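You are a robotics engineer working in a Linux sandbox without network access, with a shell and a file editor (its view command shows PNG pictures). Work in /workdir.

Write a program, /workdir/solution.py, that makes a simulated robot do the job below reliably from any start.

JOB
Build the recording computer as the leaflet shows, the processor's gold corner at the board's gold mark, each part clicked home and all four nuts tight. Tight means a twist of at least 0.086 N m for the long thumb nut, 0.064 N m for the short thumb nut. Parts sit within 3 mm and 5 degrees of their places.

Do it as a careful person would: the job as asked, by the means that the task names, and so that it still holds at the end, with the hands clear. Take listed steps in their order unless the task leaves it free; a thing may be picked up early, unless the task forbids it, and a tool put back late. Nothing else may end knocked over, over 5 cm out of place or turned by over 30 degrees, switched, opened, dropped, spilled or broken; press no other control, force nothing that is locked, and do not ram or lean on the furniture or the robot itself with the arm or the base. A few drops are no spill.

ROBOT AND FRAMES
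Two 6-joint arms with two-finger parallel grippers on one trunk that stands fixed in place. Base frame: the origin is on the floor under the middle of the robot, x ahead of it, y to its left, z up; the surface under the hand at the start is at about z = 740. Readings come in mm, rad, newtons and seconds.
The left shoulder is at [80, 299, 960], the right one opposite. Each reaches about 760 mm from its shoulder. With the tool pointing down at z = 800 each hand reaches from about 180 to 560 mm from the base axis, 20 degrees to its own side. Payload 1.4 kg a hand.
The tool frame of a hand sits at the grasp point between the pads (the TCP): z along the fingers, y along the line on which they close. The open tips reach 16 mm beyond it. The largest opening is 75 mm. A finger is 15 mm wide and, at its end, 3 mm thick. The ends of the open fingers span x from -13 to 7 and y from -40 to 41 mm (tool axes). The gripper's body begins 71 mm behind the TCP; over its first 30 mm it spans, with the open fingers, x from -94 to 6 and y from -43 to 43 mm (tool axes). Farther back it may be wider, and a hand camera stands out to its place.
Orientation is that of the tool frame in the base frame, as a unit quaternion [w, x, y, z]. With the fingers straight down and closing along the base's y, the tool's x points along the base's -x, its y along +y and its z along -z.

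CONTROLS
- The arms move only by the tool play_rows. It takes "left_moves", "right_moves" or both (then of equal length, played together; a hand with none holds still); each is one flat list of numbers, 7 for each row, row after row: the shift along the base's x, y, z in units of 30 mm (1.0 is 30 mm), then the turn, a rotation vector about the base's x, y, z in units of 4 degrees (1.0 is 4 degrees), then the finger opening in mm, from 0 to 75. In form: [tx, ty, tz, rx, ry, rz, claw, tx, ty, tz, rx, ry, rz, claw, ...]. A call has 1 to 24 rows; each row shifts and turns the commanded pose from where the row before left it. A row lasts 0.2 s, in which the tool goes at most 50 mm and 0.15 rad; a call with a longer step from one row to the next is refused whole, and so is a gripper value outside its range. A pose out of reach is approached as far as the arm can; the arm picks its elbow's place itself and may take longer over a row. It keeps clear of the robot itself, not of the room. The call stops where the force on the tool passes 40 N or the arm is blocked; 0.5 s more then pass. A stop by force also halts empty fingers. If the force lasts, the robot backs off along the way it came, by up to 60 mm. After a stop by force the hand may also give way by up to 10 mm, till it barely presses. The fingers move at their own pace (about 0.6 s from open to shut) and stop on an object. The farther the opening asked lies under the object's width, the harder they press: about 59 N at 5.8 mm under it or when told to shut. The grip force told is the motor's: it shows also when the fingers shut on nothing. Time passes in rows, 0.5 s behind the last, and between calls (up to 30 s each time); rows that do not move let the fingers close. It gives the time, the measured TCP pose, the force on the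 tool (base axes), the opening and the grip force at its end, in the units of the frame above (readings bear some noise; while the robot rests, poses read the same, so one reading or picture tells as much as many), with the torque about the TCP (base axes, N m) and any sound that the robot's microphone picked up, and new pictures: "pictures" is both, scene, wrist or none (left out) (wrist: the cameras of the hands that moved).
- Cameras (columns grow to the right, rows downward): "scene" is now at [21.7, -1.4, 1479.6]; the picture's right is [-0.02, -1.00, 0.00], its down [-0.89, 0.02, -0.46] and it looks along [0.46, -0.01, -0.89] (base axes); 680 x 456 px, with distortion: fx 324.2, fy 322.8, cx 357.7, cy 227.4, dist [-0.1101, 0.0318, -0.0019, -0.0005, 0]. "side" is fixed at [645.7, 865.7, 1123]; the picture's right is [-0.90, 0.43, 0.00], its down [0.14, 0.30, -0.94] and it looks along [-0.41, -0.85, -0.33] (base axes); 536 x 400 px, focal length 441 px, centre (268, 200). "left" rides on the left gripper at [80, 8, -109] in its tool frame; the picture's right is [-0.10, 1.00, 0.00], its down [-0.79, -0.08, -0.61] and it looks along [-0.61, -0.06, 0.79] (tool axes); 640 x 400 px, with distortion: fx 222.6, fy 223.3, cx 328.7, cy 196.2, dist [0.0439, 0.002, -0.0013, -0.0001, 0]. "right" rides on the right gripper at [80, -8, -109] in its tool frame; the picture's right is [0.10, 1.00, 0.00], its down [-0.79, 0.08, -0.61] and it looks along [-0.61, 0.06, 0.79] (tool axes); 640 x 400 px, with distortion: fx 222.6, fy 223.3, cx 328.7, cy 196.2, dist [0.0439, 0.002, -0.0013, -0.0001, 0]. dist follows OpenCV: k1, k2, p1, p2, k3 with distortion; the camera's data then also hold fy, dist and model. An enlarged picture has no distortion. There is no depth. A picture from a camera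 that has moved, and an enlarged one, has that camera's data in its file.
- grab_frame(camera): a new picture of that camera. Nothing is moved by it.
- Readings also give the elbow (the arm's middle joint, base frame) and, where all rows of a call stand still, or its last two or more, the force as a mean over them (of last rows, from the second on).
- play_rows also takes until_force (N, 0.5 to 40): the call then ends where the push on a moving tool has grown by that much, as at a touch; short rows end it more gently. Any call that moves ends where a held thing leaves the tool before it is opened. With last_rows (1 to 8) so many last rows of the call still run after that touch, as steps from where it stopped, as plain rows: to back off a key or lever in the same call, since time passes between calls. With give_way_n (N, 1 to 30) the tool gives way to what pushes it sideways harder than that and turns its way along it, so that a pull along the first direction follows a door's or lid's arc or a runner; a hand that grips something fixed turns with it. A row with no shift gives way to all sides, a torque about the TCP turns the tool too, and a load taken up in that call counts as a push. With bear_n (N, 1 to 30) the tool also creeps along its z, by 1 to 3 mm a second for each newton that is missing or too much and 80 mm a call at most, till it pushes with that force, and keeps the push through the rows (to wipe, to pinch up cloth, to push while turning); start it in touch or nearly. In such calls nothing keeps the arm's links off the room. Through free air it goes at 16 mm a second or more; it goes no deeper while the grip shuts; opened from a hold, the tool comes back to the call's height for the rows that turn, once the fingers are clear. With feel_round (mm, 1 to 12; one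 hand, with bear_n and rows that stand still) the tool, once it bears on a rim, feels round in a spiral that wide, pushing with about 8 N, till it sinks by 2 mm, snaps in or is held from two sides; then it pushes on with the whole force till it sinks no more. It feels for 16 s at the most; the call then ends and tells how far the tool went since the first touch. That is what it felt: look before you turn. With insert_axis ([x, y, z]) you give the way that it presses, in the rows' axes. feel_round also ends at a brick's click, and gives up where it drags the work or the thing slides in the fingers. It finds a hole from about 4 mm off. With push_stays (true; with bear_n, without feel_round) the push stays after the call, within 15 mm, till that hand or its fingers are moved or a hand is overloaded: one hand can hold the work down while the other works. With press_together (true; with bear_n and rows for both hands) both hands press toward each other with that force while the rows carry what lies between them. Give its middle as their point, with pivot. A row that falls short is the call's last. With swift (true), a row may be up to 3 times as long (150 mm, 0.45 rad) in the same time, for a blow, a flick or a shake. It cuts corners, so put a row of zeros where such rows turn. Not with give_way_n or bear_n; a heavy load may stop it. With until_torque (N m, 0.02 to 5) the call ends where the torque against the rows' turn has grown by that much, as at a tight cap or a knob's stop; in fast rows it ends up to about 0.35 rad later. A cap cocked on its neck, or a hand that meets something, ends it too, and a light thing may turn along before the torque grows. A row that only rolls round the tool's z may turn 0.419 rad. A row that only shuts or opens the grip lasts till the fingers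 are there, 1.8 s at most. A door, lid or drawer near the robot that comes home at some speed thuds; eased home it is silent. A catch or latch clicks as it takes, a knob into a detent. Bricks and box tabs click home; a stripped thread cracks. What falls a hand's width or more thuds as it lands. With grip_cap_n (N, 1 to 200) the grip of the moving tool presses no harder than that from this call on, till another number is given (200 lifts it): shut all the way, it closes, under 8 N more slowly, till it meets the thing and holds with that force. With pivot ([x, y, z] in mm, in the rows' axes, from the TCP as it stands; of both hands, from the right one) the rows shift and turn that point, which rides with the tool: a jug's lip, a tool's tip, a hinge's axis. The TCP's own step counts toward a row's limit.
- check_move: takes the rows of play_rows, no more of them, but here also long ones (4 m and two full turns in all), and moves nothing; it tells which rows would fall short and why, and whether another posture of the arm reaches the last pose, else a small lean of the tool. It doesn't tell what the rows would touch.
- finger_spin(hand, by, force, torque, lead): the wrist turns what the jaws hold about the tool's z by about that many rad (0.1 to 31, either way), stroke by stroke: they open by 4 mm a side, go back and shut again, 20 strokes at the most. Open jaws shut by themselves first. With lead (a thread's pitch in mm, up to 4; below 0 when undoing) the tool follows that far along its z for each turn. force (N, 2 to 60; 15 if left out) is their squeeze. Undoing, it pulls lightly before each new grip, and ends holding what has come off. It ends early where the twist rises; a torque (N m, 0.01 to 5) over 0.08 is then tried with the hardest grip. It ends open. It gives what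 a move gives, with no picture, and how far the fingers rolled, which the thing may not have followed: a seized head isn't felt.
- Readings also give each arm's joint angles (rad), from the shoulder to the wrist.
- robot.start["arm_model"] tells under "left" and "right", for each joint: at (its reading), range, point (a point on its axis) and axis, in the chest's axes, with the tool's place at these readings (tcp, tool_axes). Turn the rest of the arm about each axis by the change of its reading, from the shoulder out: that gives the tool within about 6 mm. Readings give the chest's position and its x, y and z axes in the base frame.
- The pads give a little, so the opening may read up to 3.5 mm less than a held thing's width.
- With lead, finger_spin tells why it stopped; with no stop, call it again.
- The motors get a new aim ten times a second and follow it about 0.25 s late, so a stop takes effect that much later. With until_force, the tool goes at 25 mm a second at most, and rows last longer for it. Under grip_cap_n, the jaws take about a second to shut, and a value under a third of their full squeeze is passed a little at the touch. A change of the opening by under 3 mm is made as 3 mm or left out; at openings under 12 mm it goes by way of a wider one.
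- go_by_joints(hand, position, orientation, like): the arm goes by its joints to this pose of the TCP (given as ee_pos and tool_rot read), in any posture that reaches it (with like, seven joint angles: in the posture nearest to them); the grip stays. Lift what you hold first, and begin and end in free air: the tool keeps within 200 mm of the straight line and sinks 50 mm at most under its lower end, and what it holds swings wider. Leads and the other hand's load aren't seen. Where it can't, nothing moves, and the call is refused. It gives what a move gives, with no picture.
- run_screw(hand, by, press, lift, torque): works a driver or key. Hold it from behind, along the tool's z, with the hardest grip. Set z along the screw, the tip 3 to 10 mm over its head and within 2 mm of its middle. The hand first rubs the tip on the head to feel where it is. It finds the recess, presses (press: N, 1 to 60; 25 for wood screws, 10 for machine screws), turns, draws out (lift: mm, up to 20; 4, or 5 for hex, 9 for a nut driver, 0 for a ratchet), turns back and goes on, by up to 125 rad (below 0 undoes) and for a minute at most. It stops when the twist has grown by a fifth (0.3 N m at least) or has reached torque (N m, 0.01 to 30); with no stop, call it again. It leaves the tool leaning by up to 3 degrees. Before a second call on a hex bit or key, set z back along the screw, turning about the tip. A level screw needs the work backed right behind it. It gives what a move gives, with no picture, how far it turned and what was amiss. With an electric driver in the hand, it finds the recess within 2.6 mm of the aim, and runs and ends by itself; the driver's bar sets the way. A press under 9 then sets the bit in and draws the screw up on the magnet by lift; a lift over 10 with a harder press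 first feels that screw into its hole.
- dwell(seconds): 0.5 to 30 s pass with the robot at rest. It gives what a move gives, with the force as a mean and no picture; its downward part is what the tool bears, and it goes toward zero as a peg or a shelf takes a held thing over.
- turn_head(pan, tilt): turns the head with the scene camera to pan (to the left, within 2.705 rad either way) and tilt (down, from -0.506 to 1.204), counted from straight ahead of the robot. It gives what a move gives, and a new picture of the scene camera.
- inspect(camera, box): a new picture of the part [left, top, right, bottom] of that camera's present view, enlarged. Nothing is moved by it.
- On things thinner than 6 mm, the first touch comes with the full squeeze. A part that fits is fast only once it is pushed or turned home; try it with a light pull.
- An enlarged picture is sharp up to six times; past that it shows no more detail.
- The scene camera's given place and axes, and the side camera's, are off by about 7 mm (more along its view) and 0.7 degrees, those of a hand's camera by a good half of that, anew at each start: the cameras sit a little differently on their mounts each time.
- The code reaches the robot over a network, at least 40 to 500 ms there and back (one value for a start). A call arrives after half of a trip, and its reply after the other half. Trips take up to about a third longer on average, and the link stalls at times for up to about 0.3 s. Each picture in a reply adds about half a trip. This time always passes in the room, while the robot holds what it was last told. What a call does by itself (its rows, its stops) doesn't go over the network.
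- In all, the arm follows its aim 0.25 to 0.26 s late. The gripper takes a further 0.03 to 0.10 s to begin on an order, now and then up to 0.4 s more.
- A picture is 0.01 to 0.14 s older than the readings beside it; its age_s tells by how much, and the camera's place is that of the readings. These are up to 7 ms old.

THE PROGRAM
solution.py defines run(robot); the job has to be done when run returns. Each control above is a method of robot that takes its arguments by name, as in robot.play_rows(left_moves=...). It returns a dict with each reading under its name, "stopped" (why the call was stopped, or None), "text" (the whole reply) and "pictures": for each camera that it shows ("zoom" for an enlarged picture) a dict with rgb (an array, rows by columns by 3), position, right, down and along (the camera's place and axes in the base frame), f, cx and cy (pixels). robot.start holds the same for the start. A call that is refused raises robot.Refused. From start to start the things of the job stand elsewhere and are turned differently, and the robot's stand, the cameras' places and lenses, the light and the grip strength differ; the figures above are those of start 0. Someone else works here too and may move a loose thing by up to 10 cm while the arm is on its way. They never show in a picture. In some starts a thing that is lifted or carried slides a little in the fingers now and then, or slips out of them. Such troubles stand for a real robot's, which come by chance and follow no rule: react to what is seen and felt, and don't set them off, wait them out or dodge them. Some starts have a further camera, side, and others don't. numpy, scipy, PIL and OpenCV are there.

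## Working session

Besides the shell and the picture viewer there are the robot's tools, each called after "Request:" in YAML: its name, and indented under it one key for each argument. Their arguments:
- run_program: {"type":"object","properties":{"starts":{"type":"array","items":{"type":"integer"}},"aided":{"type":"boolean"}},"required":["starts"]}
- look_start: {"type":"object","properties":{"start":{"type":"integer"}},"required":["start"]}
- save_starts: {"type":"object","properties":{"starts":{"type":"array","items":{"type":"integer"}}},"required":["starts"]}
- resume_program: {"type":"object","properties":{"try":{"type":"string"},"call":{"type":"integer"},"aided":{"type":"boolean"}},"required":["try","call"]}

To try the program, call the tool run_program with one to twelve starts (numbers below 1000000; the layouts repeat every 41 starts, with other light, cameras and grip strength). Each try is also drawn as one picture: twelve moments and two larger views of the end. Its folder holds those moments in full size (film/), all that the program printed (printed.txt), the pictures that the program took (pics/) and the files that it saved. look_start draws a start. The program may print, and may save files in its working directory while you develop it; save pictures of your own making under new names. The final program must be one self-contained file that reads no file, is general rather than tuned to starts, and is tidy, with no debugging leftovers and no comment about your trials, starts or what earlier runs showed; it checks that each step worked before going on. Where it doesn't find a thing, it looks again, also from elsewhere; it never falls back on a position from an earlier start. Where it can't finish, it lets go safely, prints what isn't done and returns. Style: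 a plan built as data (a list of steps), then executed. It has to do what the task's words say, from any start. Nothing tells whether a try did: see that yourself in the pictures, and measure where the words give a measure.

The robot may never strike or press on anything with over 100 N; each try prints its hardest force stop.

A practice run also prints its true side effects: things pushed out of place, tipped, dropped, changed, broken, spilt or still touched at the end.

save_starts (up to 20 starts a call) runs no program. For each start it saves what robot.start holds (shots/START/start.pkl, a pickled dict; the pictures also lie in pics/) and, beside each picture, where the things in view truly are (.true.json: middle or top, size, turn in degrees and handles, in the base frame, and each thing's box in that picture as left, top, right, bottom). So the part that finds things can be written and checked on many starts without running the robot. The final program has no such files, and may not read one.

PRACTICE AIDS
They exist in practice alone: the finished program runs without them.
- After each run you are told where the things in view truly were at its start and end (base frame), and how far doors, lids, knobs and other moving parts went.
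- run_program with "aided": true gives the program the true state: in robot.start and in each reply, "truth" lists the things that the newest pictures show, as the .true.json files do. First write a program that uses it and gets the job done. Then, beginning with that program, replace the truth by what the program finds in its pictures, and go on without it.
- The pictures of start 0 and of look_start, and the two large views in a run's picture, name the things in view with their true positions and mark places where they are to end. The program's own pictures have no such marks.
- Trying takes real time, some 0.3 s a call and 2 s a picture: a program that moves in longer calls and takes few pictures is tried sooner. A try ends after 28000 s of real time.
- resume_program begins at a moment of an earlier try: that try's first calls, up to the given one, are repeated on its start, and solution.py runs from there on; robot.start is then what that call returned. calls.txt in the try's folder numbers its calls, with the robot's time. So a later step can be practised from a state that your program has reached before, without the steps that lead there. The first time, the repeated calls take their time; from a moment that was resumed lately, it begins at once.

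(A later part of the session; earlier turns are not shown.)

```bash
cd /workdir && cat dev/tab.py dev/lg.sh build.py src/devlog.py; sed -n 1,200p dev/hook.py; ls runs | tail -30
```

```text
import sys,re,glob
run=sys.argv[1]; pat=sys.argv[2]
for f in sorted(glob.glob('runs/%s_start*/log.txt'%run),key=lambda f:int(re.findall(r'start(\d+)',f)[0])):
    on=False; out=''
    for l in open(f):
        if l.startswith('====='):
            if out: print(out)
            on=bool(re.search(pat,l)); out=(re.findall(r'start(\d+)',f)[0]+' '+' '.join(l.split()[1:-2][-2:])+': ') if on else ''
        elif on:
            if l.startswith('route'): out+=''.join(re.findall(r"'(\w+)'",l)[-1:])+' '
            if l.startswith('  miss'): last=l.split()[1]+'('+' '.join(l.split('|')[1].split()[:2])+')'
            if l.startswith(' lower'): out+=('F' if 'True' in l else ' m'+last+' ')+'h'+l.split()[3]+' '
            if l.startswith('  press'): pf=re.findall(r'\[([^\]]*)\]',l); snap='snap' in l; out=re.sub(r'P\S+ $','',out)+'P%s%s '%(pf[1].split()[2],'*'*snap)
            if l.startswith('  measure'): out+='z'+l.split()[-1][:-1]+' '
            if l.startswith('TROUBLE'): out+='!! '
    if out: print(out)
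#!/bin/bash
# lg.sh RUN START FROM TO [exclude regex]
awk -v a=$3 -v b=$4 '{ if (match($0,/@[0-9]+\//)) {n=substr($0,RSTART+1,RLENGTH-2)+0}; if (n>=a && n<=b) print }' /workdir/runs/$1_start$2/log.txt | grep -vE "${5:-XXX}" | sed -e 's/ cpu[0-9]*$//' -e 's/the commanded pose is now the measured one//' -e 's/  */ /g' | cut -c1-${W:-170}
"""python build.py dev|final"""
import sys,glob,re
if sys.argv[1]=='dev':
    import shutil,time,os
    d='/workdir/snap/%d'%time.time(); shutil.copytree('/workdir/src',d,ignore=shutil.ignore_patterns('__pycache__'))
    open('/workdir/solution.py','w').write("import sys; sys.path.insert(0,'%s')\nfrom i_job import *\n"%d)
else:
    parts=[]
    for f in sorted(glob.glob('/workdir/src/[a-i]_*.py')):
        lines=[]
        for l in open(f).read().split('\n'):
            if re.match(r'from [a-i]_\w+ import \*',l) or l.endswith('# dev') or re.match(r'\s*(LOG|SHOT|MARK)\(',l): continue
            lines.append(l.replace('# final: ',''))
        parts.append('\n'.join(lines).strip('\n'))
    head=open('/workdir/src/header.txt').read()
    open(sys.argv[2] if len(sys.argv)>2 else '/workdir/solution.py','w').write(head+'\n\n\n'.join(parts)+'\n')
"""dev only: logging hooks, stripped by the build"""
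import os,sys,time,numpy as np
sys.path.insert(0,'/workdir/dev')
inrun='/runs/' in os.getcwd()
state={'n':0,'rig':None,'truth':{}}
def LOG(*a):
    if inrun:
        r=state['rig']; np.set_printoptions(precision=1,suppress=True,linewidth=200)
        a=[str(x).replace('np.float64','') for x in a if x is not None and not (isinstance(x,str) and not x)]
        with open('log.txt','a') as f: f.write(' '.join(a+(['@%d/%.0f cpu%.0f'%(r.robot.n,r.readings['time'],time.process_time())] if r and not a[0].startswith('  ') else []))+'\n')
def ST(A,B):
    from a_geometry import step_to
    s=step_to(A,B); return '[%.1f %.1f %.1f|%.1f %.1f %.1f]'%tuple(np.r_[np.degrees(s[:3]),s[3:]])
def SHOT(picture,bodies,name):
    if inrun and picture is not None:
        import hook,cv2
        r=state['rig']; state['n']+=1
        cv2.imwrite('o%04d_%d%s.jpg'%(r.robot.n,state['n']%10,name),hook.draw(picture,bodies)[...,::-1],[cv2.IMWRITE_JPEG_QUALITY,85])
def MARK(job,name):
    if inrun:
        import hook; hook.checkpoint(job,state['rig']); LOG('=====',name)
def RESUME(robot,make,plan):
    import hook
    spy=hook.Spy(robot); got=hook.restore(spy)
    worker,left=(got[0],list(plan[-got[1]:])) if got else (make(spy),list(plan))
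    state['rig']=worker.rig
    return worker,left
"""dev helpers: checkpoints, logging"""
import sys; sys.path.append('/workdir/src')
import sys,os,time,pickle,copyreg,hashlib; sys.path.insert(0,'/workdir/dev')
import numpy as np, cv2
cv2.setNumThreads(1)
np.set_printoptions(precision=2,suppress=True,linewidth=170)
import b_models as M
class Spy:
    def __init__(s,robot,n=0): s.r=robot; s.n=n; s.start=robot.start; s.Refused=robot.Refused; s.truth=robot.start.get('truth'); s.t=robot.start.get('time')
    def __getattr__(s,k):
        if k.startswith('__'): raise AttributeError(k)
        def f(**a):
            s.n+=1; r=getattr(s.r,k)(**a)
            if r.get('truth'):
                s.truth=r['truth']
                with open('truth.txt','a') as f: f.write('%d %s\n'%(s.n,'; '.join('%s %s y%s t%s'%(t['name'],t.get('centre'),t.get('yaw'),t.get('tilt')) for t in s.truth)))
            x=[l for l in r['text'].split('\n') if not l.startswith(('left_','right_','left joints','right joints','chest','head','time','truth','stops so far','Picture','picture','zoom'))]
            if x and k=='play_rows':
                with open('texts.txt','a') as f: f.write('%d %s\n'%(s.n,' | '.join(x)[:400]))
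            s.t=r.get('time',s.t); s.last=r
            return r
        return f
def consts():
    d={}
    for k,v in vars(M).items():
        if isinstance(v,(M.Kind,M.Shape)): d[k]=v
        if isinstance(v,M.Kind):
            for i,r in enumerate(v.rests): d['%s.%d'%(k,i)]=r
            d[k+'.shape']=v.shape
    return d
def dump(obj,path):
    ids={id(v):k for k,v in consts().items()}
    class P(pickle.Pickler):
        def persistent_id(s,o): return 'robot' if isinstance(o,Spy) else ids.get(id(o))
    with open(path,'wb') as f: P(f).dump(obj)
def load(path,robot=None):
    d=consts()
    class U(pickle.Unpickler):
        def persistent_load(s,k): return robot if k=='robot' else d[k]
    return U(open(path,'rb')).load()
import glob
def key(r): return '_'.join('%.1f'%v for v in np.r_[r['time'],r['left_ee_pos'],r['right_ee_pos']])
os.makedirs('/workdir/ck',exist_ok=True)
def checkpoint(obj,rig,name=''):
    r=rig.call('dwell',seconds=0.5); dump((obj,rig.robot.n),'/workdir/ck/%s.pkl'%key(r))
def restore(robot):
    if not robot.start.get('time'): return None
    v=lambda k:np.array(k.split('_'),float); me=v(key(robot.start))
    d,f=min((np.linalg.norm(v(os.path.basename(f)[:-4])-me)-1e-5*(os.path.getmtime(f)-time.time()),f) for f in glob.glob('/workdir/ck/*.pkl'))
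    if d>2: print('restore off by',d)
    obj,robot.n=load(f,robot); return obj
src=open('/workdir/dev/meas.py').read()
from c_vision import *
exec(src[src.index('def draw'):src.index('def shows')])
count=[0]
def shot(picture,bodies,name,**k):
    count[0]+=1; cv2.imwrite('o%03d_%s.jpg'%(count[0],name),draw(picture,bodies,**k)[...,::-1])
011_start0
012_start0
013_start0
014_start0
015_start0
016_start0
017_start0
018_start0
019_start0
020_start0
021_start0
022_start0
023_start0
024_start0
025_start0
026_start0
027_start0
028_start0
029_start0
030_start0
030_start1
030_start2
030_start3
030_start4
030_start5
030_start6
030_start8
031_start0
031_start1
031_start4
```

```bash
cd /workdir && for s in 0 1 2 3 4 5 6 7; do echo "--- $s"; grep -E "=====|TROUBLE|lower|felt" runs/030_start$s/log.txt | awk '/memory stick/{p=1} /chip cooler/{p=0} p' | cut -c1-150; done | head -150
```

```text
--- 0
===== click in memory stick 1 @499/872 cpu90
 lower False h 5.3 F [-0.7  0.8  1.6] [0.2 -0.3 -0.1|-0.2 0.7 5.3] @532/922 cpu100
  felt ['the left tool went since the first touch: [-0.3, 0.5, -1.1]'] [-7.7  0.9  7.7]
 lower True h 4.3 F [-3.2  2.8 -0.7] [-0.6 0.7 -0.2|-2.1 0.5 4.3] @535/943 cpu100
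 lower False h 5.2 F [-3.3  2.3  1. ] [0.0 -0.1 -0.1|-0.1 -0.0 5.2] @557/965 cpu104
  felt ['the left tool went since the first touch: [-0.4, 0.2, -2.2]'] [-1.9  1.2  7.2]
 lower True h 2.3 F [-4.7  1.   9. ] [0.2 -0.1 -0.1|-0.2 -0.2 2.3] @560/984 cpu104
===== click in memory stick 2 @573/997 cpu105
 lower False h 3.9 F [ 0.6 -2.9  7.8] [-0.1 -0.1 0.4|-0.2 -0.0 3.9] @603/1038 cpu117
  felt ['the left tool went since the first touch: [-0.2, 0.4, -1.8]'] [ 0.4 -1.6  9.6]
 lower True h 2.1 F [-3.3  3.3  6.5] [0.0 0.3 0.3|0.1 0.2 2.1] @606/1057 cpu117
===== click in memory stick 3 @618/1068 cpu119
 lower False h 6.6 F [ 4.1 -1.8  1.8] [-0.0 0.0 0.2|-1.1 0.3 6.6] @648/1109 cpu129
  felt ['the left tool went since the first touch: [0.6, 0.1, -3.4]'] [7.4 0.  8.8]
 lower True h 5.2 F [ 2.8 -1.9  4.4] [0.4 -1.6 -0.0|2.1 -0.6 5.2] @651/1130 cpu129
 lower False h 5.2 F [-1.6  0.5  1.2] [-0.2 0.2 0.1|0.8 1.0 5.2] @669/1148 cpu132
  felt ['the left tool went since the first touch: [-0.3, 0.2, -1.9]'] [ 3.3 -1.8  8.7]
 lower True h 3.6 F [-0.8  1.1  1.6] [-0.6 -0.2 0.2|0.4 0.8 3.6] @672/1169 cpu132
 lower False h 5.4 F [1.5 0.  0.8] [0.3 0.0 -0.1|-0.4 -0.1 5.4] @687/1184 cpu136
  felt ['the left tool went since the first touch: [-0.2, 0.2, -1.6]'] [-2.1 -0.4  8.5]
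 lower True h 3.0 F [-3.5  1.9  8.6] [-0.1 0.1 0.5|-0.5 -0.0 3.0] @690/1204 cpu136
===== click in memory stick 4 @703/1216 cpu137
 lower False h 4.4 F [-3.5  2.3  6.5] [-0.1 0.3 -0.0|0.9 0.1 4.4] @732/1254 cpu146
  felt ['the left tool went since the first touch: [-0.5, 0.1, -1.8]'] [ 0.8 -2.6  8.9]
 lower True h 2.7 F [0.  0.8 8. ] [-0.2 -0.2 -0.1|-0.1 -0.1 2.7] @735/1273 cpu146
--- 1
===== click in memory stick 1 @484/976 cpu94
 lower False h 5.5 F [-3.7  2.7  2.3] [-0.1 -0.3 0.1|-0.3 -0.1 5.5] @517/1034 cpu105
  felt ['the left tool went since the first touch: [0.6, 0.2, -2.1]'] [ 1.5 -1.4 11.7]
 lower True h 1.9 F [-6.   4.2  6.6] [-0.2 0.1 0.2|0.1 0.5 1.9] @520/1054 cpu106
===== click in memory stick 2 @533/1070 cpu107
 lower False h 3.7 F [ 0.3 -1.3  7.6] [0.2 -0.4 -0.2|0.5 -0.6 3.7] @568/1125 cpu117
  felt ['the left tool went since the first touch: [-0.3, 0.0, -2.1]'] [-11.4   5.3   8.6]
 lower True h 1.4 F [ 1.6 -1.7  7.9] [-0.4 0.2 -0.2|0.4 0.7 1.4] @571/1145 cpu117
 lower False h 2.9 F [ 1.  -1.2  7.3] [0.3 -0.2 0.0|0.1 0.3 2.9] @601/1181 cpu120
===== click in memory stick 3 @616/1199 cpu122
 lower False h 3.9 F [-5.   2.2  6.1] [-0.1 -0.2 0.1|-0.2 0.2 3.9] @643/1242 cpu130
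  felt ['the left tool went since the first touch: [0.7, -0.1, -1.3]'] [ 2.4 -1.3 11.8]
 lower True h 3.9 F [-6.5  2.8  2.7] [-0.1 0.2 0.1|0.6 -0.3 3.9] @646/1262 cpu130
 lower False h 5.5 F [-1.8  1.7  0.5] [0.2 -0.0 -0.1|-0.3 -0.2 5.5] @659/1279 cpu133
  felt ['the left tool went since the first touch: [0.8, 0.3, -2.4]'] [-0.7  0.3  9. ]
 lower True h 5.3 F [ 2.5 -1.3  3.6] [0.2 -1.3 -0.2|3.1 -1.8 5.3] @662/1302 cpu133
 lower False h 3.8 F [ 0.1 -1.5  9.3] [-0.2 -0.4 -0.0|0.4 0.5 3.8] @677/1320 cpu135
  felt ['the left tool went since the first touch: [0.5, 0.3, -1.9]'] [-6.7  1.9  9. ]
 lower True h 1.7 F [-4.4  2.1  8.5] [-0.3 -0.1 0.0|0.7 1.7 1.7] @680/1340 cpu135
===== click in memory stick 4 @693/1356 cpu136
 lower False h 4.9 F [-5.2  6.7  1.1] [0.2 -0.2 0.1|0.5 0.1 4.9] @720/1398 cpu142
  felt ['the left tool went since the first touch: [-0.4, 0.0, -2.2]'] [ 0.9 -5.   9.8]
 lower True h 2.4 F [ 3.4 -4.3  8.5] [-0.1 0.7 0.0|0.1 0.8 2.4] @723/1419 cpu142
 lower False h 3.1 F [-2.1  1.9  4.6] [0.3 0.1 0.0|-1.1 -0.3 3.1] @753/1454 cpu144
 lower False h 4.0 F [1.  0.4 7.1] [0.2 -0.4 -0.4|-0.3 -0.4 4.0] @780/1486 cpu146
  felt ['the left tool went since the first touch: [2.5, -0.2, -1.0]'] [-4.4  4.3  9.4]
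 lower True h 6.2 F [ 2.  -1.2  1.2] [0.2 -3.0 -0.1|6.5 -1.7 6.2] @783/1508 cpu146
TROUBLE Trouble the memory stick does not go home @784/1510 cpu146
 lower False h 4.2 F [ 1.4 -0.5  5.5] [-0.0 -0.1 0.2|0.7 -0.1 4.2] @803/1533 cpu149
  felt ['the left tool went since the first touch: [0.8, 0.0, -2.8]'] [4.4 0.  9.3]
 lower True h 6.5 F [ 1.  -1.8  3.1] [-0.0 -3.0 0.8|5.4 -1.2 6.5] @806/1556 cpu149
 lower False h 4.8 F [-3.7  1.6  6. ] [-0.3 -0.7 -0.0|1.7 -0.2 4.8] @824/1578 cpu151
  felt ['the left tool went since the first touch: [-0.8, 1.8, -2.9]'] [4.8 1.4 8.7]
 lower True h 6.0 F [-5.4  2.   9.4] [0.4 -2.0 0.9|3.4 -1.7 6.0] @827/1601 cpu151
 lower False h 5.2 F [-2.8  3.9 -0.2] [0.4 -0.5 0.3|1.1 0.1 5.2] @840/1617 cpu152
  felt ['the left tool went since the first touch: [1.1, -0.1, -2.7]'] [-0.1  3.8 12.2]
 lower True h 8.0 F [0.5 0.4 1.5] [0.7 -4.7 0.6|6.3 -1.4 8.0] @843/1640 cpu153
TROUBLE Trouble the memory stick does not go home @844/1642 cpu153
 lower False h 7.6 F [ 2.8 -3.8 -0.9] [0.3 -1.2 0.5|3.5 -0.7 7.6] @858/1660 cpu156
  felt ['the left tool went since the first touch: [0.2, 1.4, -2.2]'] [0.9 0.7 1. ]
 lower True h 5.1 F [-1.9 -0.6  2.8] [0.3 -2.6 0.4|3.5 -0.5 5.1] heard: snap @860/1674 cpu156
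--- 2
--- 3
===== click in memory stick 1 @533/911 cpu105
 lower False h 5.6 F [-0.4  1.   0.5] [-0.3 0.2 -0.1|0.2 -0.8 5.6] @568/970 cpu121
  felt ['the left tool went since the first touch: [-0.3, 0.4, -3.3]'] [2.1 1.8 8.8]
 lower True h 2.4 F [ 2.6 -1.   2.2] [1.6 -0.4 0.1|0.1 -0.2 2.4] @571/990 cpu121
 lower False h 2.7 F [1.9 0.8 2.8] [0.0 0.0 0.2|-0.2 -0.3 2.7] @601/1016 cpu124
 lower False h 5.0 F [ 0.8 -0.3 -0.8] [0.1 -0.2 -0.2|0.1 -0.4 5.0] @627/1039 cpu127
  felt ['the left tool went since the first touch: [-0.5, 0.3, -3.3]'] [4.3 8.  8.1]
 lower True h 2.0 F [ 1.8 -1.2  0.6] [2.3 -0.4 0.2|-0.4 -0.2 2.0] @630/1060 cpu127
TROUBLE Trouble the memory stick does not go home @643/1072 cpu127
TROUBLE Trouble there is no clear way for the left arm @644/1072 cpu142
 lower False h 3.3 F [ 1.5 -1.8 -0.9] [-0.2 0.1 0.1|0.0 0.2 3.3] @657/1102 cpu150
===== click in memory stick 2 @671/1114 cpu151
 lower False h 5.5 F [ 0.  -0.6  1.8] [-0.1 -0.2 -0.0|-0.3 -0.3 5.5] @699/1157 cpu165
  felt ['the left tool went since the first touch: [-0.5, 0.8, -2.3]'] [ 2.5  0.7 10.3]
 lower True h 2.7 F [ 1.  -2.7  9.5] [1.0 -0.8 -0.1|-0.8 0.9 2.7] @702/1178 cpu165
 lower False h 5.1 F [ 1.9 -1.3  2.9] [-0.2 -0.0 -0.1|0.1 0.7 5.1] @731/1204 cpu168
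  felt ['the left tool went since the first touch: [0.2, 0.4, -0.6]'] [-2.6 -0.3  8.6]
 lower True h 3.6 F [-2.   1.3  9.9] [-0.5 0.3 -0.2|0.7 1.0 3.6] @734/1223 cpu168
 lower False h 4.2 F [-1.3  1.2  9.1] [0.3 -0.1 -0.1|-0.5 0.3 4.2] @748/1234 cpu170
  felt ['the left tool went since the first touch: [-0.3, 0.5, -1.1]'] [ 1.7 -2.4  9.1]
 lower True h 3.7 F [-2.2  0.5  2.5] [-0.2 0.1 -0.0|-0.4 1.1 3.7] @751/1254 cpu170
TROUBLE Trouble the memory stick does not go home @752/1255 cpu170
 lower False h 5.1 F [-0.4 -0.8  0.7] [-0.2 -0.4 -0.0|-0.2 0.2 5.1] @768/1273 cpu177
  felt ['the left tool went since the first touch: [0.2, 0.5, -0.6]'] [-3.5 -1.  10.4]
 lower True h 3.4 F [-2.8  0.8 10.5] [-0.5 0.2 -0.1|0.3 1.3 3.4] @771/1292 cpu177
===== click in memory stick 3 @784/1303 cpu178
 lower False h 4.3 F [ 2.  -0.8  1.5] [-0.0 -0.2 0.2|-0.6 -0.1 4.3] @809/1338 cpu187
  felt ['the left tool went since the first touch: [0.0, 0.2, -3.1]'] [-0.3 -0.5  0.8]
 lower True h 0.5 F [ 0.3 -1.5  9.4] [0.3 -0.3 0.6|-0.3 0.5 0.5] heard: snap @811/1352 cpu187
===== click in memory stick 4 @820/1359 cpu187
 lower False h 5.2 F [ 2.5 -0.9 10.7] [-0.2 -0.2 -0.3|-0.1 -0.3 5.2] @849/1396 cpu195
  felt ['the left tool went since the first touch: [-0.7, 0.0, -2.3]'] [ 1.9 -2.4  9.6]
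 lower True h 2.6 F [ 2.1 -2.9 10.2] [0.6 -0.5 -0.0|-0.3 -0.1 2.6] @852/1416 cpu195
--- 4
===== click in memory stick 1 @574/1020 cpu98
 lower False h 4.8 F [ 2.4 -2.2  9.2] [0.0 0.1 0.2|-0.2 1.3 4.8] @606/1073 cpu111
  felt ['the left tool went since the first touch: [-0.2, 0.3, -2.6]'] [-2.6 -0.8  8.5]
 lower True h 1.8 F [-6.2  3.5  5.3] [-0.6 0.2 0.0|0.3 0.6 1.8] @609/1094 cpu111
===== click in memory stick 2 @622/1106 cpu113
TROUBLE Trouble there is no clear way for the left arm @635/1128 cpu137
TROUBLE Trouble there is no clear way for the left arm @636/1128 cpu158
TROUBLE Trouble there is no clear way for the left arm @637/1128 cpu179
 lower False h 4.0 F [ 1.6 -2.4  6.5] [0.2 -0.1 0.0|1.0 0.9 4.0] @684/1276 cpu200
  felt ['the left tool went since the first touch: [0.4, 0.4, -1.6]'] [-3.3  0.9 10.4]
 lower True h 2.1 F [-2.2  2.1  7.4] [-0.1 -0.2 0.2|1.0 1.5 2.1] @687/1296 cpu200
===== click in memory stick 3 @701/1310 cpu201
 lower False h 3.9 F [ 1.6 -0.5  7.4] [-0.1 0.0 0.1|-0.1 0.2 3.9] @740/1361 cpu211
  felt ['the left tool went since the first touch: [0.6, 0.1, -1.8]'] [ 4.4 -2.6  9.9]
 lower True h 2.3 F [ 3.9 -1.7  8.2] [-0.2 -0.1 0.1|0.7 0.9 2.3] @743/1380 cpu211
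===== click in memory stick 4 @756/1393 cpu212
 lower False h 5.1 F [-1.4  2.6  3.1] [0.1 0.3 0.2|0.1 -0.4 5.1] @781/1431 cpu220
  felt ['the left tool went since the first touch: [0.6, 0.2, -1.7]'] [-3.   3.3  9.2]
 lower True h 3.9 F [-2.3  3.1  1.4] [1.2 0.6 -0.0|0.2 0.0 3.9] @784/1450 cpu220
 lower False h 4.4 F [-1.9  1.7  1.4] [0.2 -0.0 0.1|0.4 -0.5 4.4] @800/1466 cpu222
  felt ['the left tool went since the first touch: [0.6, -0.2, -1.0]'] [ 1.   0.7 12.2]
 lower True h 3.3 F [-1.2  1.6  1.2] [0.0 0.3 -0.0|0.3 -1.1 3.3] @803/1486 cpu222
--- 5
===== click in memory stick 1 @519/1054 cpu106
 lower False h 4.4 F [ 0.  -0.6  1.3] [0.6 -0.0 0.2|0.1 1.1 4.4] @556/1117 cpu122
  felt ['the left tool went since the first touch: [-0.3, -0.4, -2.6]'] [ 2.2 -9.1  9.7]
 lower True h 2.4 F [ 2.  -1.   2.3] [-1.4 -0.5 0.1|0.7 -0.6 2.4] @559/1138 cpu122
 lower False h 4.6 F [ 0.9 -0.9  0.8] [-0.1 -0.1 -0.1|0.2 0.3 4.6] @585/1170 cpu126
  felt ['the left tool went since the first touch: [-0.6, 0.0, -1.8]'] [-0.2 -2.7 11.4]
 lower True h 2.2 F [-3.2  0.4 11.7] [-0.1 -0.3 0.3|0.5 0.3 2.2] @588/1191 cpu126
===== click in memory stick 2 @601/1206 cpu127
 lower False h 3.8 F [ 1.5 -0.8  9.2] [-0.0 0.1 0.2|0.2 0.1 3.8] @631/1258 cpu139
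  felt ['the left tool went since the first touch: [0.1, 0.5, -1.8]'] [-4.5 -0.8  9.2]
 lower True h 2.3 F [ 2.5 -2.1  8.7] [-0.2 -0.1 0.1|0.3 1.3 2.3] @634/1278 cpu139
===== click in memory stick 3 @647/1293 cpu140
 lower False h 3.4 F [-0.8  0.5  1.2] [-0.2 0.2 0.0|-0.1 0.4 3.4] @674/1339 cpu151
===== click in memory stick 4 @687/1355 cpu153
 lower False h 3.9 F [ 0.3 -1.   8. ] [0.2 -0.1 -0.0|-0.4 0.8 3.9] @714/1402 cpu162
  felt ['the left tool went since the first touch: [0.4, 0.0, -2.2]'] [-2.6 -7.6  8. ]
 lower True h 1.8 F [ 2.  -1.7  8.6] [-0.5 -0.5 0.3|1.1 1.0 1.8] @717/1423 cpu162
 lower False h 3.9 F [-3.9  1.1  7.8] [0.0 0.1 -0.2|-0.2 -0.7 3.9] @747/1458 cpu165
  felt ['the left tool went since the first touch: [0.2, 0.3, -2.0]'] [-4.1 -1.3  8.6]
 lower True h 3.4 F [ 5.3 -2.5  2.4] [-0.3 0.4 -0.1|0.6 0.7 3.4] @750/1478 cpu165
--- 6
--- 7grep: runs/030_start7/log.txt: No such file or directory
```

```bash
cd /workdir && cat runs/030_start*/texts.txt | sed -e 's/^[0-9]* //' -e 's/[-0-9.]\+/N/g' | cut -c1-330 | sort | uniq -c | sort -rn | head -20; grep -m1 "memory\|RAM\|stick" runs/030_start0/truth.txt | cut -c1-1200; cat dev/bias.py
```

```text
    106 stopped in row N (left hand): the force on the tool changed by as much as was asked; the commanded pose now lies on the row's line, as far along as the tool got
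     46 the left tool went since the first touch: [N, N, N]
     35 heard: snap
     19 stopped in row N (right hand): the force on the tool changed by as much as was asked; the commanded pose now lies on the row's line, as far along as the tool got
     16 stopped in row N (left hand): the held thing left the tool; the commanded pose is now the measured one
     12 right hand out of reach, approached as far as the arm can: row N (row N: the arm would meet the robot's body; short by N mm and N rad)
     11 the right tool went since the first touch: [N, N, N]
     11 stopped in row N (right hand): the held thing left the tool; the commanded pose is now the measured one
      4 the left tool went since the first touch: [N, N, N] | heard: snap | stopped in row N (left hand): it sank and bears again, or is held from two sides; the commanded pose is now the measured one
      3 the right tool went since the first touch: [N, N, N] | heard: snap | stopped in row N (right hand): it sank and bears again, or is held from two sides; the commanded pose is now the measured one
      3 right hand out of reach, approached as far as the arm can: row N (row N: joint N at its end (N is at the shoulder); short by N mm and N rad)
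      2 stopped in row N (left hand): the force on the tool passed its limit at N N (the readings are from after the stop); the commanded pose is now the measured one
      1 the left tool went since the first touch: [N, N, N] | stopped in row N (left hand): it sank and bears again, or is held from two sides; the commanded pose is now the measured one
      1 heard: snap | stopped in row N (right hand): the force on the tool passed its limit at N N (the readings are from after the stop); the commanded pose is now the measured one
1 open computer frame [380.0, 40.0, 791.0] y-89.0 t0; processor [437.0, -381.0, 769.0] y-66.0 t0; heat sink [447.0, -242.0, 760.0] y163.0 t0; long thumb nut [221.0, -200.0, 773.0] y39.0 t0; long thumb nut [250.0, -271.0, 773.0] y56.0 t0; cooling fan [556.0, -251.0, 750.0] y-92.0 t0; memory stick [521.0, 365.0, 766.0] y-94.0 t3; memory stick [518.0, 331.0, 766.0] y-94.0 t3; memory stick [515.0, 299.0, 766.0] y-94.0 t3; memory stick [513.0, 267.0, 766.0] y-94.0 t3; chip cooler [613.0, -114.0, 750.0] y-8.0 t0; graphics card [330.0, 373.0, 780.0] y-85.0 t1; sound card [270.0, 387.0, 779.0] y-85.0 t0; short thumb nut [343.0, -302.0, 748.0] y-158.0 t0; short thumb nut [322.0, -401.0, 748.0] y-3.0 t0; drive [458.0, -428.0, 795.0] y-66.0 t0
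import sys,re,glob,numpy as np,collections
np.set_printoptions(precision=2,suppress=True,linewidth=200)
R=collections.defaultdict(list)
for run in sys.argv[1:]:
  for f in sorted(glob.glob('runs/%s_start*/log.txt'%run)):
    t=open(f.replace('log','truth')).readline(); 
    m=re.search(r'open computer frame \S+ \S+ \S+ y(\S+)',open(f.replace('log','truth')).read()); a=np.radians(float(m.group(1)))
    Q=np.array([[np.cos(a),np.sin(a),0],[-np.sin(a),np.cos(a),0],[0,0,1]])
    name=None; last=None
    for l in list(open(f))+['===== end x x']:
        if l.startswith('====='):
            if name and last is not None and not l.startswith('===== end'): R[name].append(last)
            name=' '.join(l.split()[1:-2]); last=None
        if l.startswith('  measure'):
            v=np.array(re.findall(r'-?\d+\.\d+',l)[1:7],float); last=np.r_[Q@v[:3],Q@v[3:]]
for k,v in R.items(): print('%-28s'%k,len(v),np.mean(v,0),np.std(v,0))
```

```bash
cd /workdir && python dev/tab.py 030 "nut|processor|heat|fan|cooler|card|drive" | cut -c1-230
```

```text
0 the processor: r15  m1.59(-0.4 -1.3) h1.7 Fh1.3  m0.55(0.5 0.0) h-0.3 P15.4 z-1.3 
0 heat sink: r15  m0.55(-0.2 0.4) h1.5 P11.6 z0.5 
0 nut 1: l15  m1.24(-0.5 -1.1) h9.0 Fh8.8  m0.90(-0.4 -0.8) h-0.6 z0.0 z-0.6 
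0 nut 2: r0  m0.90(0.5 0.3) h0.2 z0.0 z1.1 
0 the fan: r15  m1.47(1.4 -0.2) h1.3 P20.4* z0.3 
0 chip cooler: r30  m0.40(-0.3 0.0) h0.8 P15.9* z-0.2 
0 graphics card: l0  m1.08(1.1 -0.2) h3.9 Fh0.1 P4.8* z2.4 
0 sound card: l0  m0.54(-0.4 0.2) h3.3 P11.5* z1.0 
0 nut 1: r30  m1.37(1.3 0.1) h4.5 Fh-0.6 z0.4 z0.9 
0 nut 2: r15  m1.14(-0.8 0.6) h4.5 Fh2.8  m0.82(-0.5 0.0) h-0.0 z-1.3 z1.1 
0 drive 1: r0 !! r0 !! r0 !! r15  m0.89(-0.6 0.4) h-0.3 P13.* z-0.0 
0 drive 2: r0  m1.05(0.6 -0.3) h4.9 Fh0.8 P9.2* z-1.5 
1 the processor: r30  m0.75(-0.0 0.7) h-0.1 P14.2 z-0.6 
1 heat sink: r30 !! r45  m1.79(0.7 -1.5) h0.6 P14.1 z0.6 
1 nut 1: l0  m1.19(-0.8 -0.2) h-1.0 z-0.3 z-0.9 
1 nut 2: r0  m2.15(1.3 -1.5) h-0.9 z-0.0 z6.8 z1.3 z1.1 
1 the fan: r30  m1.55(0.9 -1.2) h5.5 Fh-0.1 P19.3* z0.2 
1 chip cooler: r45  m0.32(-0.1 -0.2) h0.2 P16.7 z-0.4 
1 graphics card: r30  m1.62(0.2 -0.4) h4.9 Fh-0.5 P6.8* z2.5 
1 sound card: l0  m0.98(-0.5 -0.5) h7.9 Fh4.5  m0.53(0.3 0.5) h7.3 Fh0.8 P6.4* z2.2 
1 nut 1: l30  m0.78(-0.3 -0.3) h-0.1 z0.5 z1.2 z1.1 z1.2 !! z1.1 
1 nut 2: r30  m1.81(1.2 -1.3) h-1.2 z0.0 z0.9 
1 drive 1: r0  m1.65(-1.5 -0.6) h1.4 P16.1* z-0.8 
1 drive 2: r0  m1.44(0.9 -1.1) h0.8 P19.2* z-1.6 
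2 the processor: r15 !!  !! !! !! 
3 the processor: r15  m0.94(0.4 0.7) h2.0 Fh1.8  m0.77(0.6 0.1) h1.6 Fh0.9 P16.1 !! l0  m0.53(0.1 0.5) h0.4 P10.7 z-0.2 
3 heat sink: r30  m0.52(-0.1 0.3) h-0.3 P14. z-0.4 
3 nut 1: l0  m1.04(1.0 -0.2) h-0.8 z-1.3 z0.2 
3 nut 2: l15 !! l30  m1.14(-1.0 -0.3) h7.7 Fh6.8  m1.45(-1.1 -0.9) h-0.7 z-0.6 z0.4 
3 the fan: r30  m2.40(1.6 -1.6) h2.1 P21.8* z-0.2 
3 chip cooler: r15  m1.16(1.0 -0.3) h1.6 P16.7* z-0.1 
3 graphics card: l0  m1.05(0.3 1.1) h3.5 Fh0.5 P3.7* z2.7 
3 sound card:  !!  !!  !!  !! 
4 the processor: r0  m0.64(0.5 0.2) h4.1 Fh3.0  m1.65(0.1 1.5) h1.7 Fh1.4  m1.01(-0.2 -0.6) h1.1 P16. z0.2 
4 heat sink: r0  m0.99(0.7 -0.1) h-0.6 P13.2 z0.2 
4 nut 1: r0  m1.53(1.0 -1.1) h8.1 Fh9.0  m1.24(0.9 -0.5) h5.4 Fh6.9  m1.50(1.5 -0.1) h-1.3 z-0.2 z0.1 
4 nut 2: r0  m1.05(0.6 -0.8) h8.3 Fh7.8  m1.33(-0.8 0.7) h0.6 z-0.8 z1.1 
4 the fan: r15  m1.86(0.7 -1.4) h1.1 P19.5* z1.0 
4 chip cooler: r15  m1.22(0.9 0.7) h0.8 P22.* z0.1 
4 graphics card: r45 !! l0  m1.08(-0.9 0.1) h3.1 P13.6* z2.0 
4 sound card: l0 !! l15  m2.16(-2.1 -0.1) h8.5 Fh8.4  m1.12(0.9 -0.3) h7.9 Fh5.4  m1.15(-1.1 -0.3) h9.2 Fh3.4 P16.6* z1.4 
4 nut 1: l45  m1.48(-1.0 -1.0) h-0.3 z0.3 !! !! !! z0.5 
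4 nut 2: l15  m1.15(-1.1 0.3) h4.2 Fh3.7  m0.35(-0.1 -0.2) h-1.1 z-0.7 !! z0.6 
4 drive 1: r0  m0.94(0.5 -0.6) h0.2 P19.* z0.4 
4 drive 2: r0 !! r0 !! r0 !! r0 !! 
5 the processor: r30  m1.74(-1.3 -0.6) h0.7 P11.4 z0.2 
5 heat sink: r45  m1.69(1.1 -1.2) h0.1 P14.9 z-0.4 
5 nut 1: l0  m1.34(-0.3 -1.3) h-1.3 z-1.1 z-0.2 
5 nut 2: l0  m0.63(-0.3 -0.5) h7.1 Fh6.8  m1.83(0.9 -1.6) h7.1 Fh7.0  m0.68(0.0 -0.4) h7.4 Fh-2.1 z-0.7 z-0.8 
5 the fan: r45 !! r45 !! l0  m1.01(-0.7 -0.7) h3.9 Fh0.1 P20.8* z-0.0 
5 chip cooler: l0  m1.64(0.5 -1.5) h0.9 P17.3* z-0.2 
5 graphics card: r30 !! r45 !! r45  m0.58(0.3 -0.3) h7.3 Fh0.2 P8.4* z1.0 
5 sound card: r15 !! r30 !! r15 !! r30 !! 
6 the processor: l0  m0.95(-0.0 -0.8) h2.6 Fh-0.8 P12.2 z-1.0 
6 heat sink: l15  m0.66(-0.3 -0.3) h0.4 P17.4 z-1.0 
6 nut 1: l0  m2.06(-1.5 1.4) h-1.2 z-0.6 z-0.1 
6 nut 2: l60 !! r60  m2.01(0.9 -1.7) h2.3 z-2.6 !! !! !! 
8 the processor: r30  m1.99(0.4 -1.7) h0.0 P13.4 z-0.6 
8 heat sink: r15  m0.47(-0.4 -0.1) h0.4 P12.7 z0.5 
8 nut 1: r15  m1.47(1.3 -0.6) h-2.4 z-0.9 z-0.5 
8 nut 2: r0  m0.85(-0.4 -0.7) h-1.1 z-0.2 z1.6 z1.6 z1.4 !! z1.3 !! z1.4 z1.4 z1.4 !! z1.3 !! 
```

```bash
cd /workdir && awk '/long nut 2/{p=1} /the fan/{p=0} p' runs/030_start0/log.txt | grep -E "stroke|measure" | cut -c1-150 | tail -14; echo; awk '/short nut 1/{p=1} /short nut 2/{p=0} p' runs/030_start4/log.txt | grep -E "stroke|measure|TROUBLE" | cut -c1-190 | head -40; cat runs/030_start0/printed.txt | tail
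```

```text
  measure 0.84 [0.1 0.1 0.0|-0.3 -0.0 0.0]
strokes left 195 4.7999999999999545 @374/618 cpu76
  stroke 0.05 F [ 1.9 -1.  -0.1] 18.7 [-0.7 0.3 0.2|-1.4 -0.6 -0.2]
  stroke 0.03 F [-4.4  2.9 -0.7] 18.9 [-0.6 0.8 0.4|-2.9 -1.7 1.3]
  stroke 0.05 F [-4.1  2.  -1. ] 17.8 [-0.8 0.5 -0.2|-3.6 -2.2 0.9]
  stroke -0.03 F [-6.7  5.3 -0.5] 18.5 [-0.7 0.5 0.2|-2.7 -1.6 0.9]
  stroke 0.10 F [ 5.9 -5.1  0.8] 18.9 [-0.8 0.2 0.2|-2.0 -1.3 2.4]
  stroke 0.06 F [ 4.8 -5.3  1.8] 17.8 [-0.6 0.4 0.1|-2.0 -1.5 2.3]
  stroke 0.08 F [ 6.9 -4.6  1.2] 18.3 [-0.8 0.2 0.1|-2.5 -1.5 2.6]
  stroke 0.18 F [ 3.6 -2.7  0.3] 18.9 [-0.7 0.2 0.8|-3.0 -2.6 2.2]
  stroke 0.02 F [-2.   1.1  0.9] 17.6 [-0.7 0.9 0.1|-5.6 -2.8 0.9]
  stroke 0.36 F [-3.6  2.1 -0.7] 17.8 [-0.2 0.5 1.8|-2.0 -0.9 0.9]
  measure 0.90 [-0.2 0.1 -0.0|0.1 0.1 1.1]

  measure 0.94 [0.1 0.2 0.1|0.4 -0.0 0.3]
strokes left 150 4.799999999999997 @1090/1960 cpu309
  stroke 0.07 F [-8.5  0.8  0.5] 19.3 [0.6 0.2 0.2|-1.0 0.9 -0.1]
  stroke 0.04 F [ 7.3 -2.8  0.2] 17.8 [-0.2 0.1 -0.2|0.0 -2.3 -0.2]
  stroke 0.12 F [-8.   1.3 -0.5] 18.9 [0.0 0.0 -0.1|-0.4 -1.8 -0.4]
  stroke 0.02 F [-1.1 -1.2 -0.1] 19.1 [-0.0 -0.2 -0.0|-0.6 -1.8 -0.6]
  stroke -0.06 F [10.4 -3.3 -0.3] 18.0 [0.1 -0.0 -0.0|-0.5 -1.8 -0.5]
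  stroke 0.05 F [-7.2  0.7  0.3] 18.7 [-0.1 -0.1 0.2|-0.6 -2.1 0.3]
  stroke 0.05 F [ 1.6 -0.1  0.2] 18.7 [-0.1 -0.0 -0.0|-0.2 -2.0 -0.2]
  stroke 0.04 F [-6.4  0.9 -0.3] 17.8 [-0.0 -0.0 0.1|-0.3 -2.6 -1.5]
  stroke 0.06 F [-8.1  1.9  0. ] 18.7 [-0.0 0.1 0.4|-0.6 -2.2 -0.3]
  stroke 0.03 F [-8.6  1.7 -0.4] 18.9 [-0.0 -0.0 0.1|-0.6 -2.6 0.1]
  stroke 0.08 F [ 0.1 -2.7  0.4] 17.8 [-0.1 -0.1 0.1|-0.3 -2.5 -0.0]
  stroke 0.09 F [-9.1  1.8  0.2] 18.7 [-0.2 0.0 -0.3|-0.4 -2.3 -0.4]
  stroke 0.06 F [-6.3 -0.8  0.4] 18.9 [-0.5 0.0 -0.0|-0.1 -2.8 -0.2]
  stroke 0.08 F [-6.6 -0.5 -1. ] 18.0 [-0.4 -0.0 0.1|-0.4 -2.5 -1.4]
  stroke 0.08 F [-8.8  0.7 -0.2] 18.5 [-1.2 0.2 0.1|-0.5 -4.4 0.7]
  stroke 0.15 F [-8.2  0.3  0.1] 18.5 [0.3 0.2 0.3|-0.3 -0.4 -0.6]
  stroke 0.14 F [-10.2   0.    0.2] 18.5 [-0.0 0.1 0.5|-0.2 0.2 -0.2]
TROUBLE Trouble the left arm did not get there: None @1166/2178 cpu310
strokes left 150 4.799999999999997 @1167/2178 cpu310
TROUBLE Trouble the left arm did not get there: None @1168/2180 cpu310
strokes left 150 4.799999999999997 @1169/2180 cpu311
TROUBLE Trouble the left arm did not get there: None @1174/2185 cpu311
strokes left 150 4.799999999999997 @1175/2185 cpu312
  stroke 0.18 F [-8.5  0.1 -0.1] 18.5 [0.1 -0.1 0.5|-0.6 -1.1 -0.5]
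  stroke 0.14 F [-7.3  0.   0.8] 18.5 [0.1 -0.0 0.4|-0.9 -1.3 0.1]
  measure 0.84 [0.0 -0.0 -0.0|-0.0 -0.2 0.5]
The computer is built.
```

```bash
cd /workdir && cat src/d_finding.py; grep -n "^def \|^class \|^    def " src/c_vision.py
```

```text
from c_vision import *

AREA = (130, 780), (-660, 720)
SEARCH_ORDER = [SOUND, MEMORY, CHIP_COOLER, FAN, GRAPHICS, HEAT_SINK, PROCESSOR, DRIVE, SHORT_NUT, LONG_NUT]
NEIGHBOURS = {(MEMORY, MEMORY): [(-32, 0, 20), (32, 0, 20)], (DRIVE, DRIVE): [(35, 0, 50), (-35, 0, 50)],
              (PROCESSOR, DRIVE): [(52, 0, 29), (87, 0, 29)]}


# ---------------------------------------------------------------- finding things in the head's picture

@dataclass(eq=False)
class Thing:
    kind: Kind
    pose: np.ndarray
    rest: Rest
    score: float = 0.0
    eye: np.ndarray = None      # from where it was last seen
    seat: np.ndarray = None     # its pose in the frame, once it is built in

    @property
    def body(self):
        return self.kind.shape, self.pose

    @property
    def middle(self):
        return apply(self.pose, self.kind.shape.ball()[0])

    def surround(self, margin, pose=None):
        """Corners of a box round it."""
        points = apply(self.pose if pose is None else pose, self.kind.shape.wire)
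        return np.array(list(itertools.product(*zip(points.min(0) - margin, points.max(0) + margin))))

    def settled(self):
        """Its pose, put exactly into its rest."""
        T = about(self.middle, swing(self.pose[:3, :3] @ self.rest.down, -Z)) @ self.pose
        return shift(z=TABLE + self.rest.height - apply(T, self.kind.shape.wire)[:, 2].min()) @ T

    def slack(self, degrees, mm):
        """How firmly it is taken to stay in its rest, and within so much of its place on the table."""
        level = np.r_[self.pose[:3, :3] @ self.rest.level / rad(0.2), 0, 0, 0]
        return spread([self.rest.degrees, self.rest.degrees, degrees], [mm, mm, self.rest.mm]) + np.outer(level, level)


class Finder:
    """Finds things of known kinds in one picture of the table."""

    def __init__(self, picture, bodies, ghosts=()):
        self.picture = picture
        self.bodies = list(bodies)
        self.ghosts = list(ghosts)
        self.view = picture.from_above(*AREA, TABLE, 2.0)
        bare = (self.view.valid * self.view.free_of(self.bodies + picture.screens))[60:-60, 60:260] > 0
        self.wood = np.median(chroma(self.view.rgb[60:-60, 60:260][bare if bare.any() else ~bare]), 0)
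        field = edge_field(self.view, 0.5)
        self.corners = cv2.GaussianBlur(norm(field, axis=2), (0, 0), 3) - norm(cv2.GaussianBlur(field, (0, 0), 3), axis=2)

    def peaks(self, evidence, blur, gap, least, count):
        """Places on the table where the evidence peaks, apart from what is known already."""
        evidence = evidence * self.view.valid * self.view.free_of(self.bodies + self.view.screens, 2)
        evidence = cv2.GaussianBlur(evidence.astype(np.float32), (0, 0), blur / 2)
        places = []
        while len(places) < count and evidence.max() > least:
            place = cv2.minMaxLoc(evidence)[3]
            cv2.circle(evidence, place, int(gap / 2), 0, -1)
            places.append(self.view.on_level(np.array(place), TABLE))
        return places

    def seeds(self, kind):
        """Where to look for a kind: first by its colour, then wherever there are corners."""
        size = kind.shape.ball()[1]
        places = []
        if kind.colour:
            evidence = likeness(self.view.smooth(), self.wood, kind.colour) * (self.corners if kind.colour == "grey" else 1)
            places = self.peaks(evidence, 0.3 * size, 0.9 * size, 0.01, 4)
        return places + self.peaks(self.corners, max(3.0, 0.15 * size), 0.9 * size, 0.04, 3 if places else 12)

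    def refine(self, thing, reach):
        """Fits a thing to the picture and scores it."""
        shape, guess = thing.kind.shape, thing.settled()
        for grain, reaches in ((reach / 3.5, (reach, reach / 2)), (0, (1.6, 0.9))):
            part = self.picture.cut(thing.surround(2 * reach), grain)
            if part is None:
                return thing
            thing.pose, share, _ = fit(shape, thing.pose, [part], self.bodies, thing.slack(20, 10), reaches, guess)
        colour = colour_share(part, self.wood, shape, thing.pose, self.bodies)
        telling = thing.kind.colour or (thing.kind is LONG_NUT and abs(thing.rest.down[2]) < 0.9)
        thing.score = share * (0.5 + 0.5 * colour if telling else 1.0) - 0.04 * thing.rest.rare
        return thing

    def near(self, kind, seed, radius, rests):
        """The best match of a kind within a radius of a place on the table."""
        middle, size = kind.shape.ball()
        cell = float(np.clip(size / 28, 1.0, 4.0))
        tries = []
        for rest in rests:
            folds = (kind.folds or 1000) if abs(rest.down[2]) > 0.99 else 1
            yaws = np.linspace(0, 2 * PI / folds, int(np.ceil(2.6 * size / cell / folds)), endpoint=False)
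            poses = [kind.resting(rest, yaw) for yaw in yaws]
            x, y, _ = self.view.on_level(self.view.project(seed), apply(poses[0], middle)[2])
            found = hunt(self.picture, self.wood, kind.shape, [shift(x, y) @ T for T in poses], radius, cell, self.bodies)
            others = [entry for entry in found if apart(entry[1], found[0][1])[1] > 40]
            tries += [(score, Thing(kind, pose, rest, eye=self.picture.eye)) for score, pose in found[:1] + others[:1]]
        tries.sort(key=lambda entry: -entry[0])
        things = [self.refine(thing, 2.2 * cell) for score, thing in tries[:4] if score > 0.7 * tries[0][0]]
        taken = [apply(T, middle) for shape, T in self.bodies + self.ghosts if shape is kind.shape]
        things = [thing for thing in things if all(norm(thing.middle - place) > 14 for place in taken)]
        return max(things, key=lambda thing: thing.score, default=None)

    def find(self, kind, hints=(), radius=None, least=0.46):
        """The best match of a kind, or None; it looks at the hinted places first. It counts as known from then on."""
        seeds = list(hints) + ([] if radius else self.seeds(kind))
        best = None
        for rare, seed in itertools.product((False, True), seeds):
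            rests = [rest for rest in kind.rests if rest.rare == rare]
            thing = self.near(kind, seed, radius or 0.5 * kind.shape.ball()[1] + 14, rests)
            if thing and thing.score > (best.score if best else least):
                best = thing
            if best and best.score > 0.58:
                break
        if best:
            self.bodies.append(best.body)
        return best

    def behind(self, point):
        """The place on the table that the camera sees behind a point."""
        return self.view.on_level(self.view.project(point), TABLE)

    def parts(self, wanted, former=()):
        """Looks for one part of each kind listed, first where such parts were before or may stand in a row."""
        found = []
        for kind in sorted(wanted, key=SEARCH_ORDER.index):
            hints = [apply(thing.pose, place) for thing in found for place in NEIGHBOURS.get((thing.kind, kind), ())]
            hints = [thing.middle for thing in former if thing.kind is kind] + hints
            hints = [self.behind(point) for point in hints if all(norm(point - t.middle) > 15 for t in found)]
            thing = self.find(kind, hints)
            found += [thing] if thing else []
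        return found

    def furniture(self, frame, parts, former=()):
        """The racks, from the parts that stand in them or else from the picture, and the pin board."""
        found = []
        x, y, _ = frame.middle
        for kind, owners, seed in ((MEMORY_RACK, {MEMORY: (0, 0, 0)}, (x + 100, y + 300)),
                                   (STAND, {PROCESSOR: (35, 0, 0)}, (x + 120, y - 350)),
                                   (CARD_RACK, {GRAPHICS: (97, -30, 0), SOUND: (97, 30, 0)}, (x - 100, y + 330)),
                                   (PIN_BOARD, {}, (x - 130, y - 330))):
            standing = [thing for thing in parts if thing.kind in owners and thing.rest is thing.kind.rests[0]]
            thing = next((thing for thing in former if thing.kind is kind), None)
            if standing and not (thing and self.refine(thing, 2).score > 0.25):
                place = np.mean([apply(thing.pose, owners[thing.kind]) for thing in standing], 0)
                thing = Thing(kind, flat(*place[:2], yaw_of(standing[0].pose)), kind.rests[0])
            elif not standing:
                thing = self.find(kind, [thing.middle if thing else np.r_[seed, TABLE]], 120 if thing else 190, 0.25) or thing
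            found += [thing] if thing else []
        return found
6:def camera_pose(shot):
11:class Picture:
14:    def __init__(self, rgb, f, centre, pose, screens=()):
23:    def cut(self, points, grain=0.0):
37:    def from_above(self, xs, ys, z, cell):
49:    def free_of(self, bodies, margin=0):
60:    def eye(self):
63:    def project(self, points):
67:    def rays(self, pixels):
71:    def on_level(self, pixels, z):
75:    def inside(self, pixels, border=3):
78:    def grain(self, points):
82:    def slopes(self, points):
88:    def smooth(self, sigma=0.7):
93:    def plan_view(self, grid, size, image=None):
105:def mosaic(tiles):
124:def sample(image, pixels):
133:def rigid_slopes(points, pivot):
140:def spread(degrees, mm):
145:def spread_in(frame, pose, degrees, mm):
154:def texture(rgb, sigma):
160:class Chart:
163:    def __init__(self, pictures, frame, xs, ys, z, cell, patch):
178:    def forget(self, picture, bodies):
183:    def points(self, cells):
187:    def cells(self, points):
190:    def patches(self, picture, bodies, most):
206:    def matches(self, picture, cells, reach):
236:def locate(picture, charts, bodies, reach, degrees, mm):
274:def contrast(change, level):
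281:def visible_edges(picture, shape, pose, bodies):
293:def edge_offsets(picture, points, tangents, reach):
316:def fit(shape, pose, pictures, bodies, prior, reaches=(3, 1.5, 0.8), guess=None):
350:def chroma(rgb):
355:def likeness(rgb, wood, colour):
365:def edge_field(picture, blur):
377:def hunt(picture, wood, shape, poses, radius, cell, bodies):
413:def recognise(pictures, shape, pose, bodies, prior):
441:def colour_share(picture, wood, shape, pose, bodies):
```

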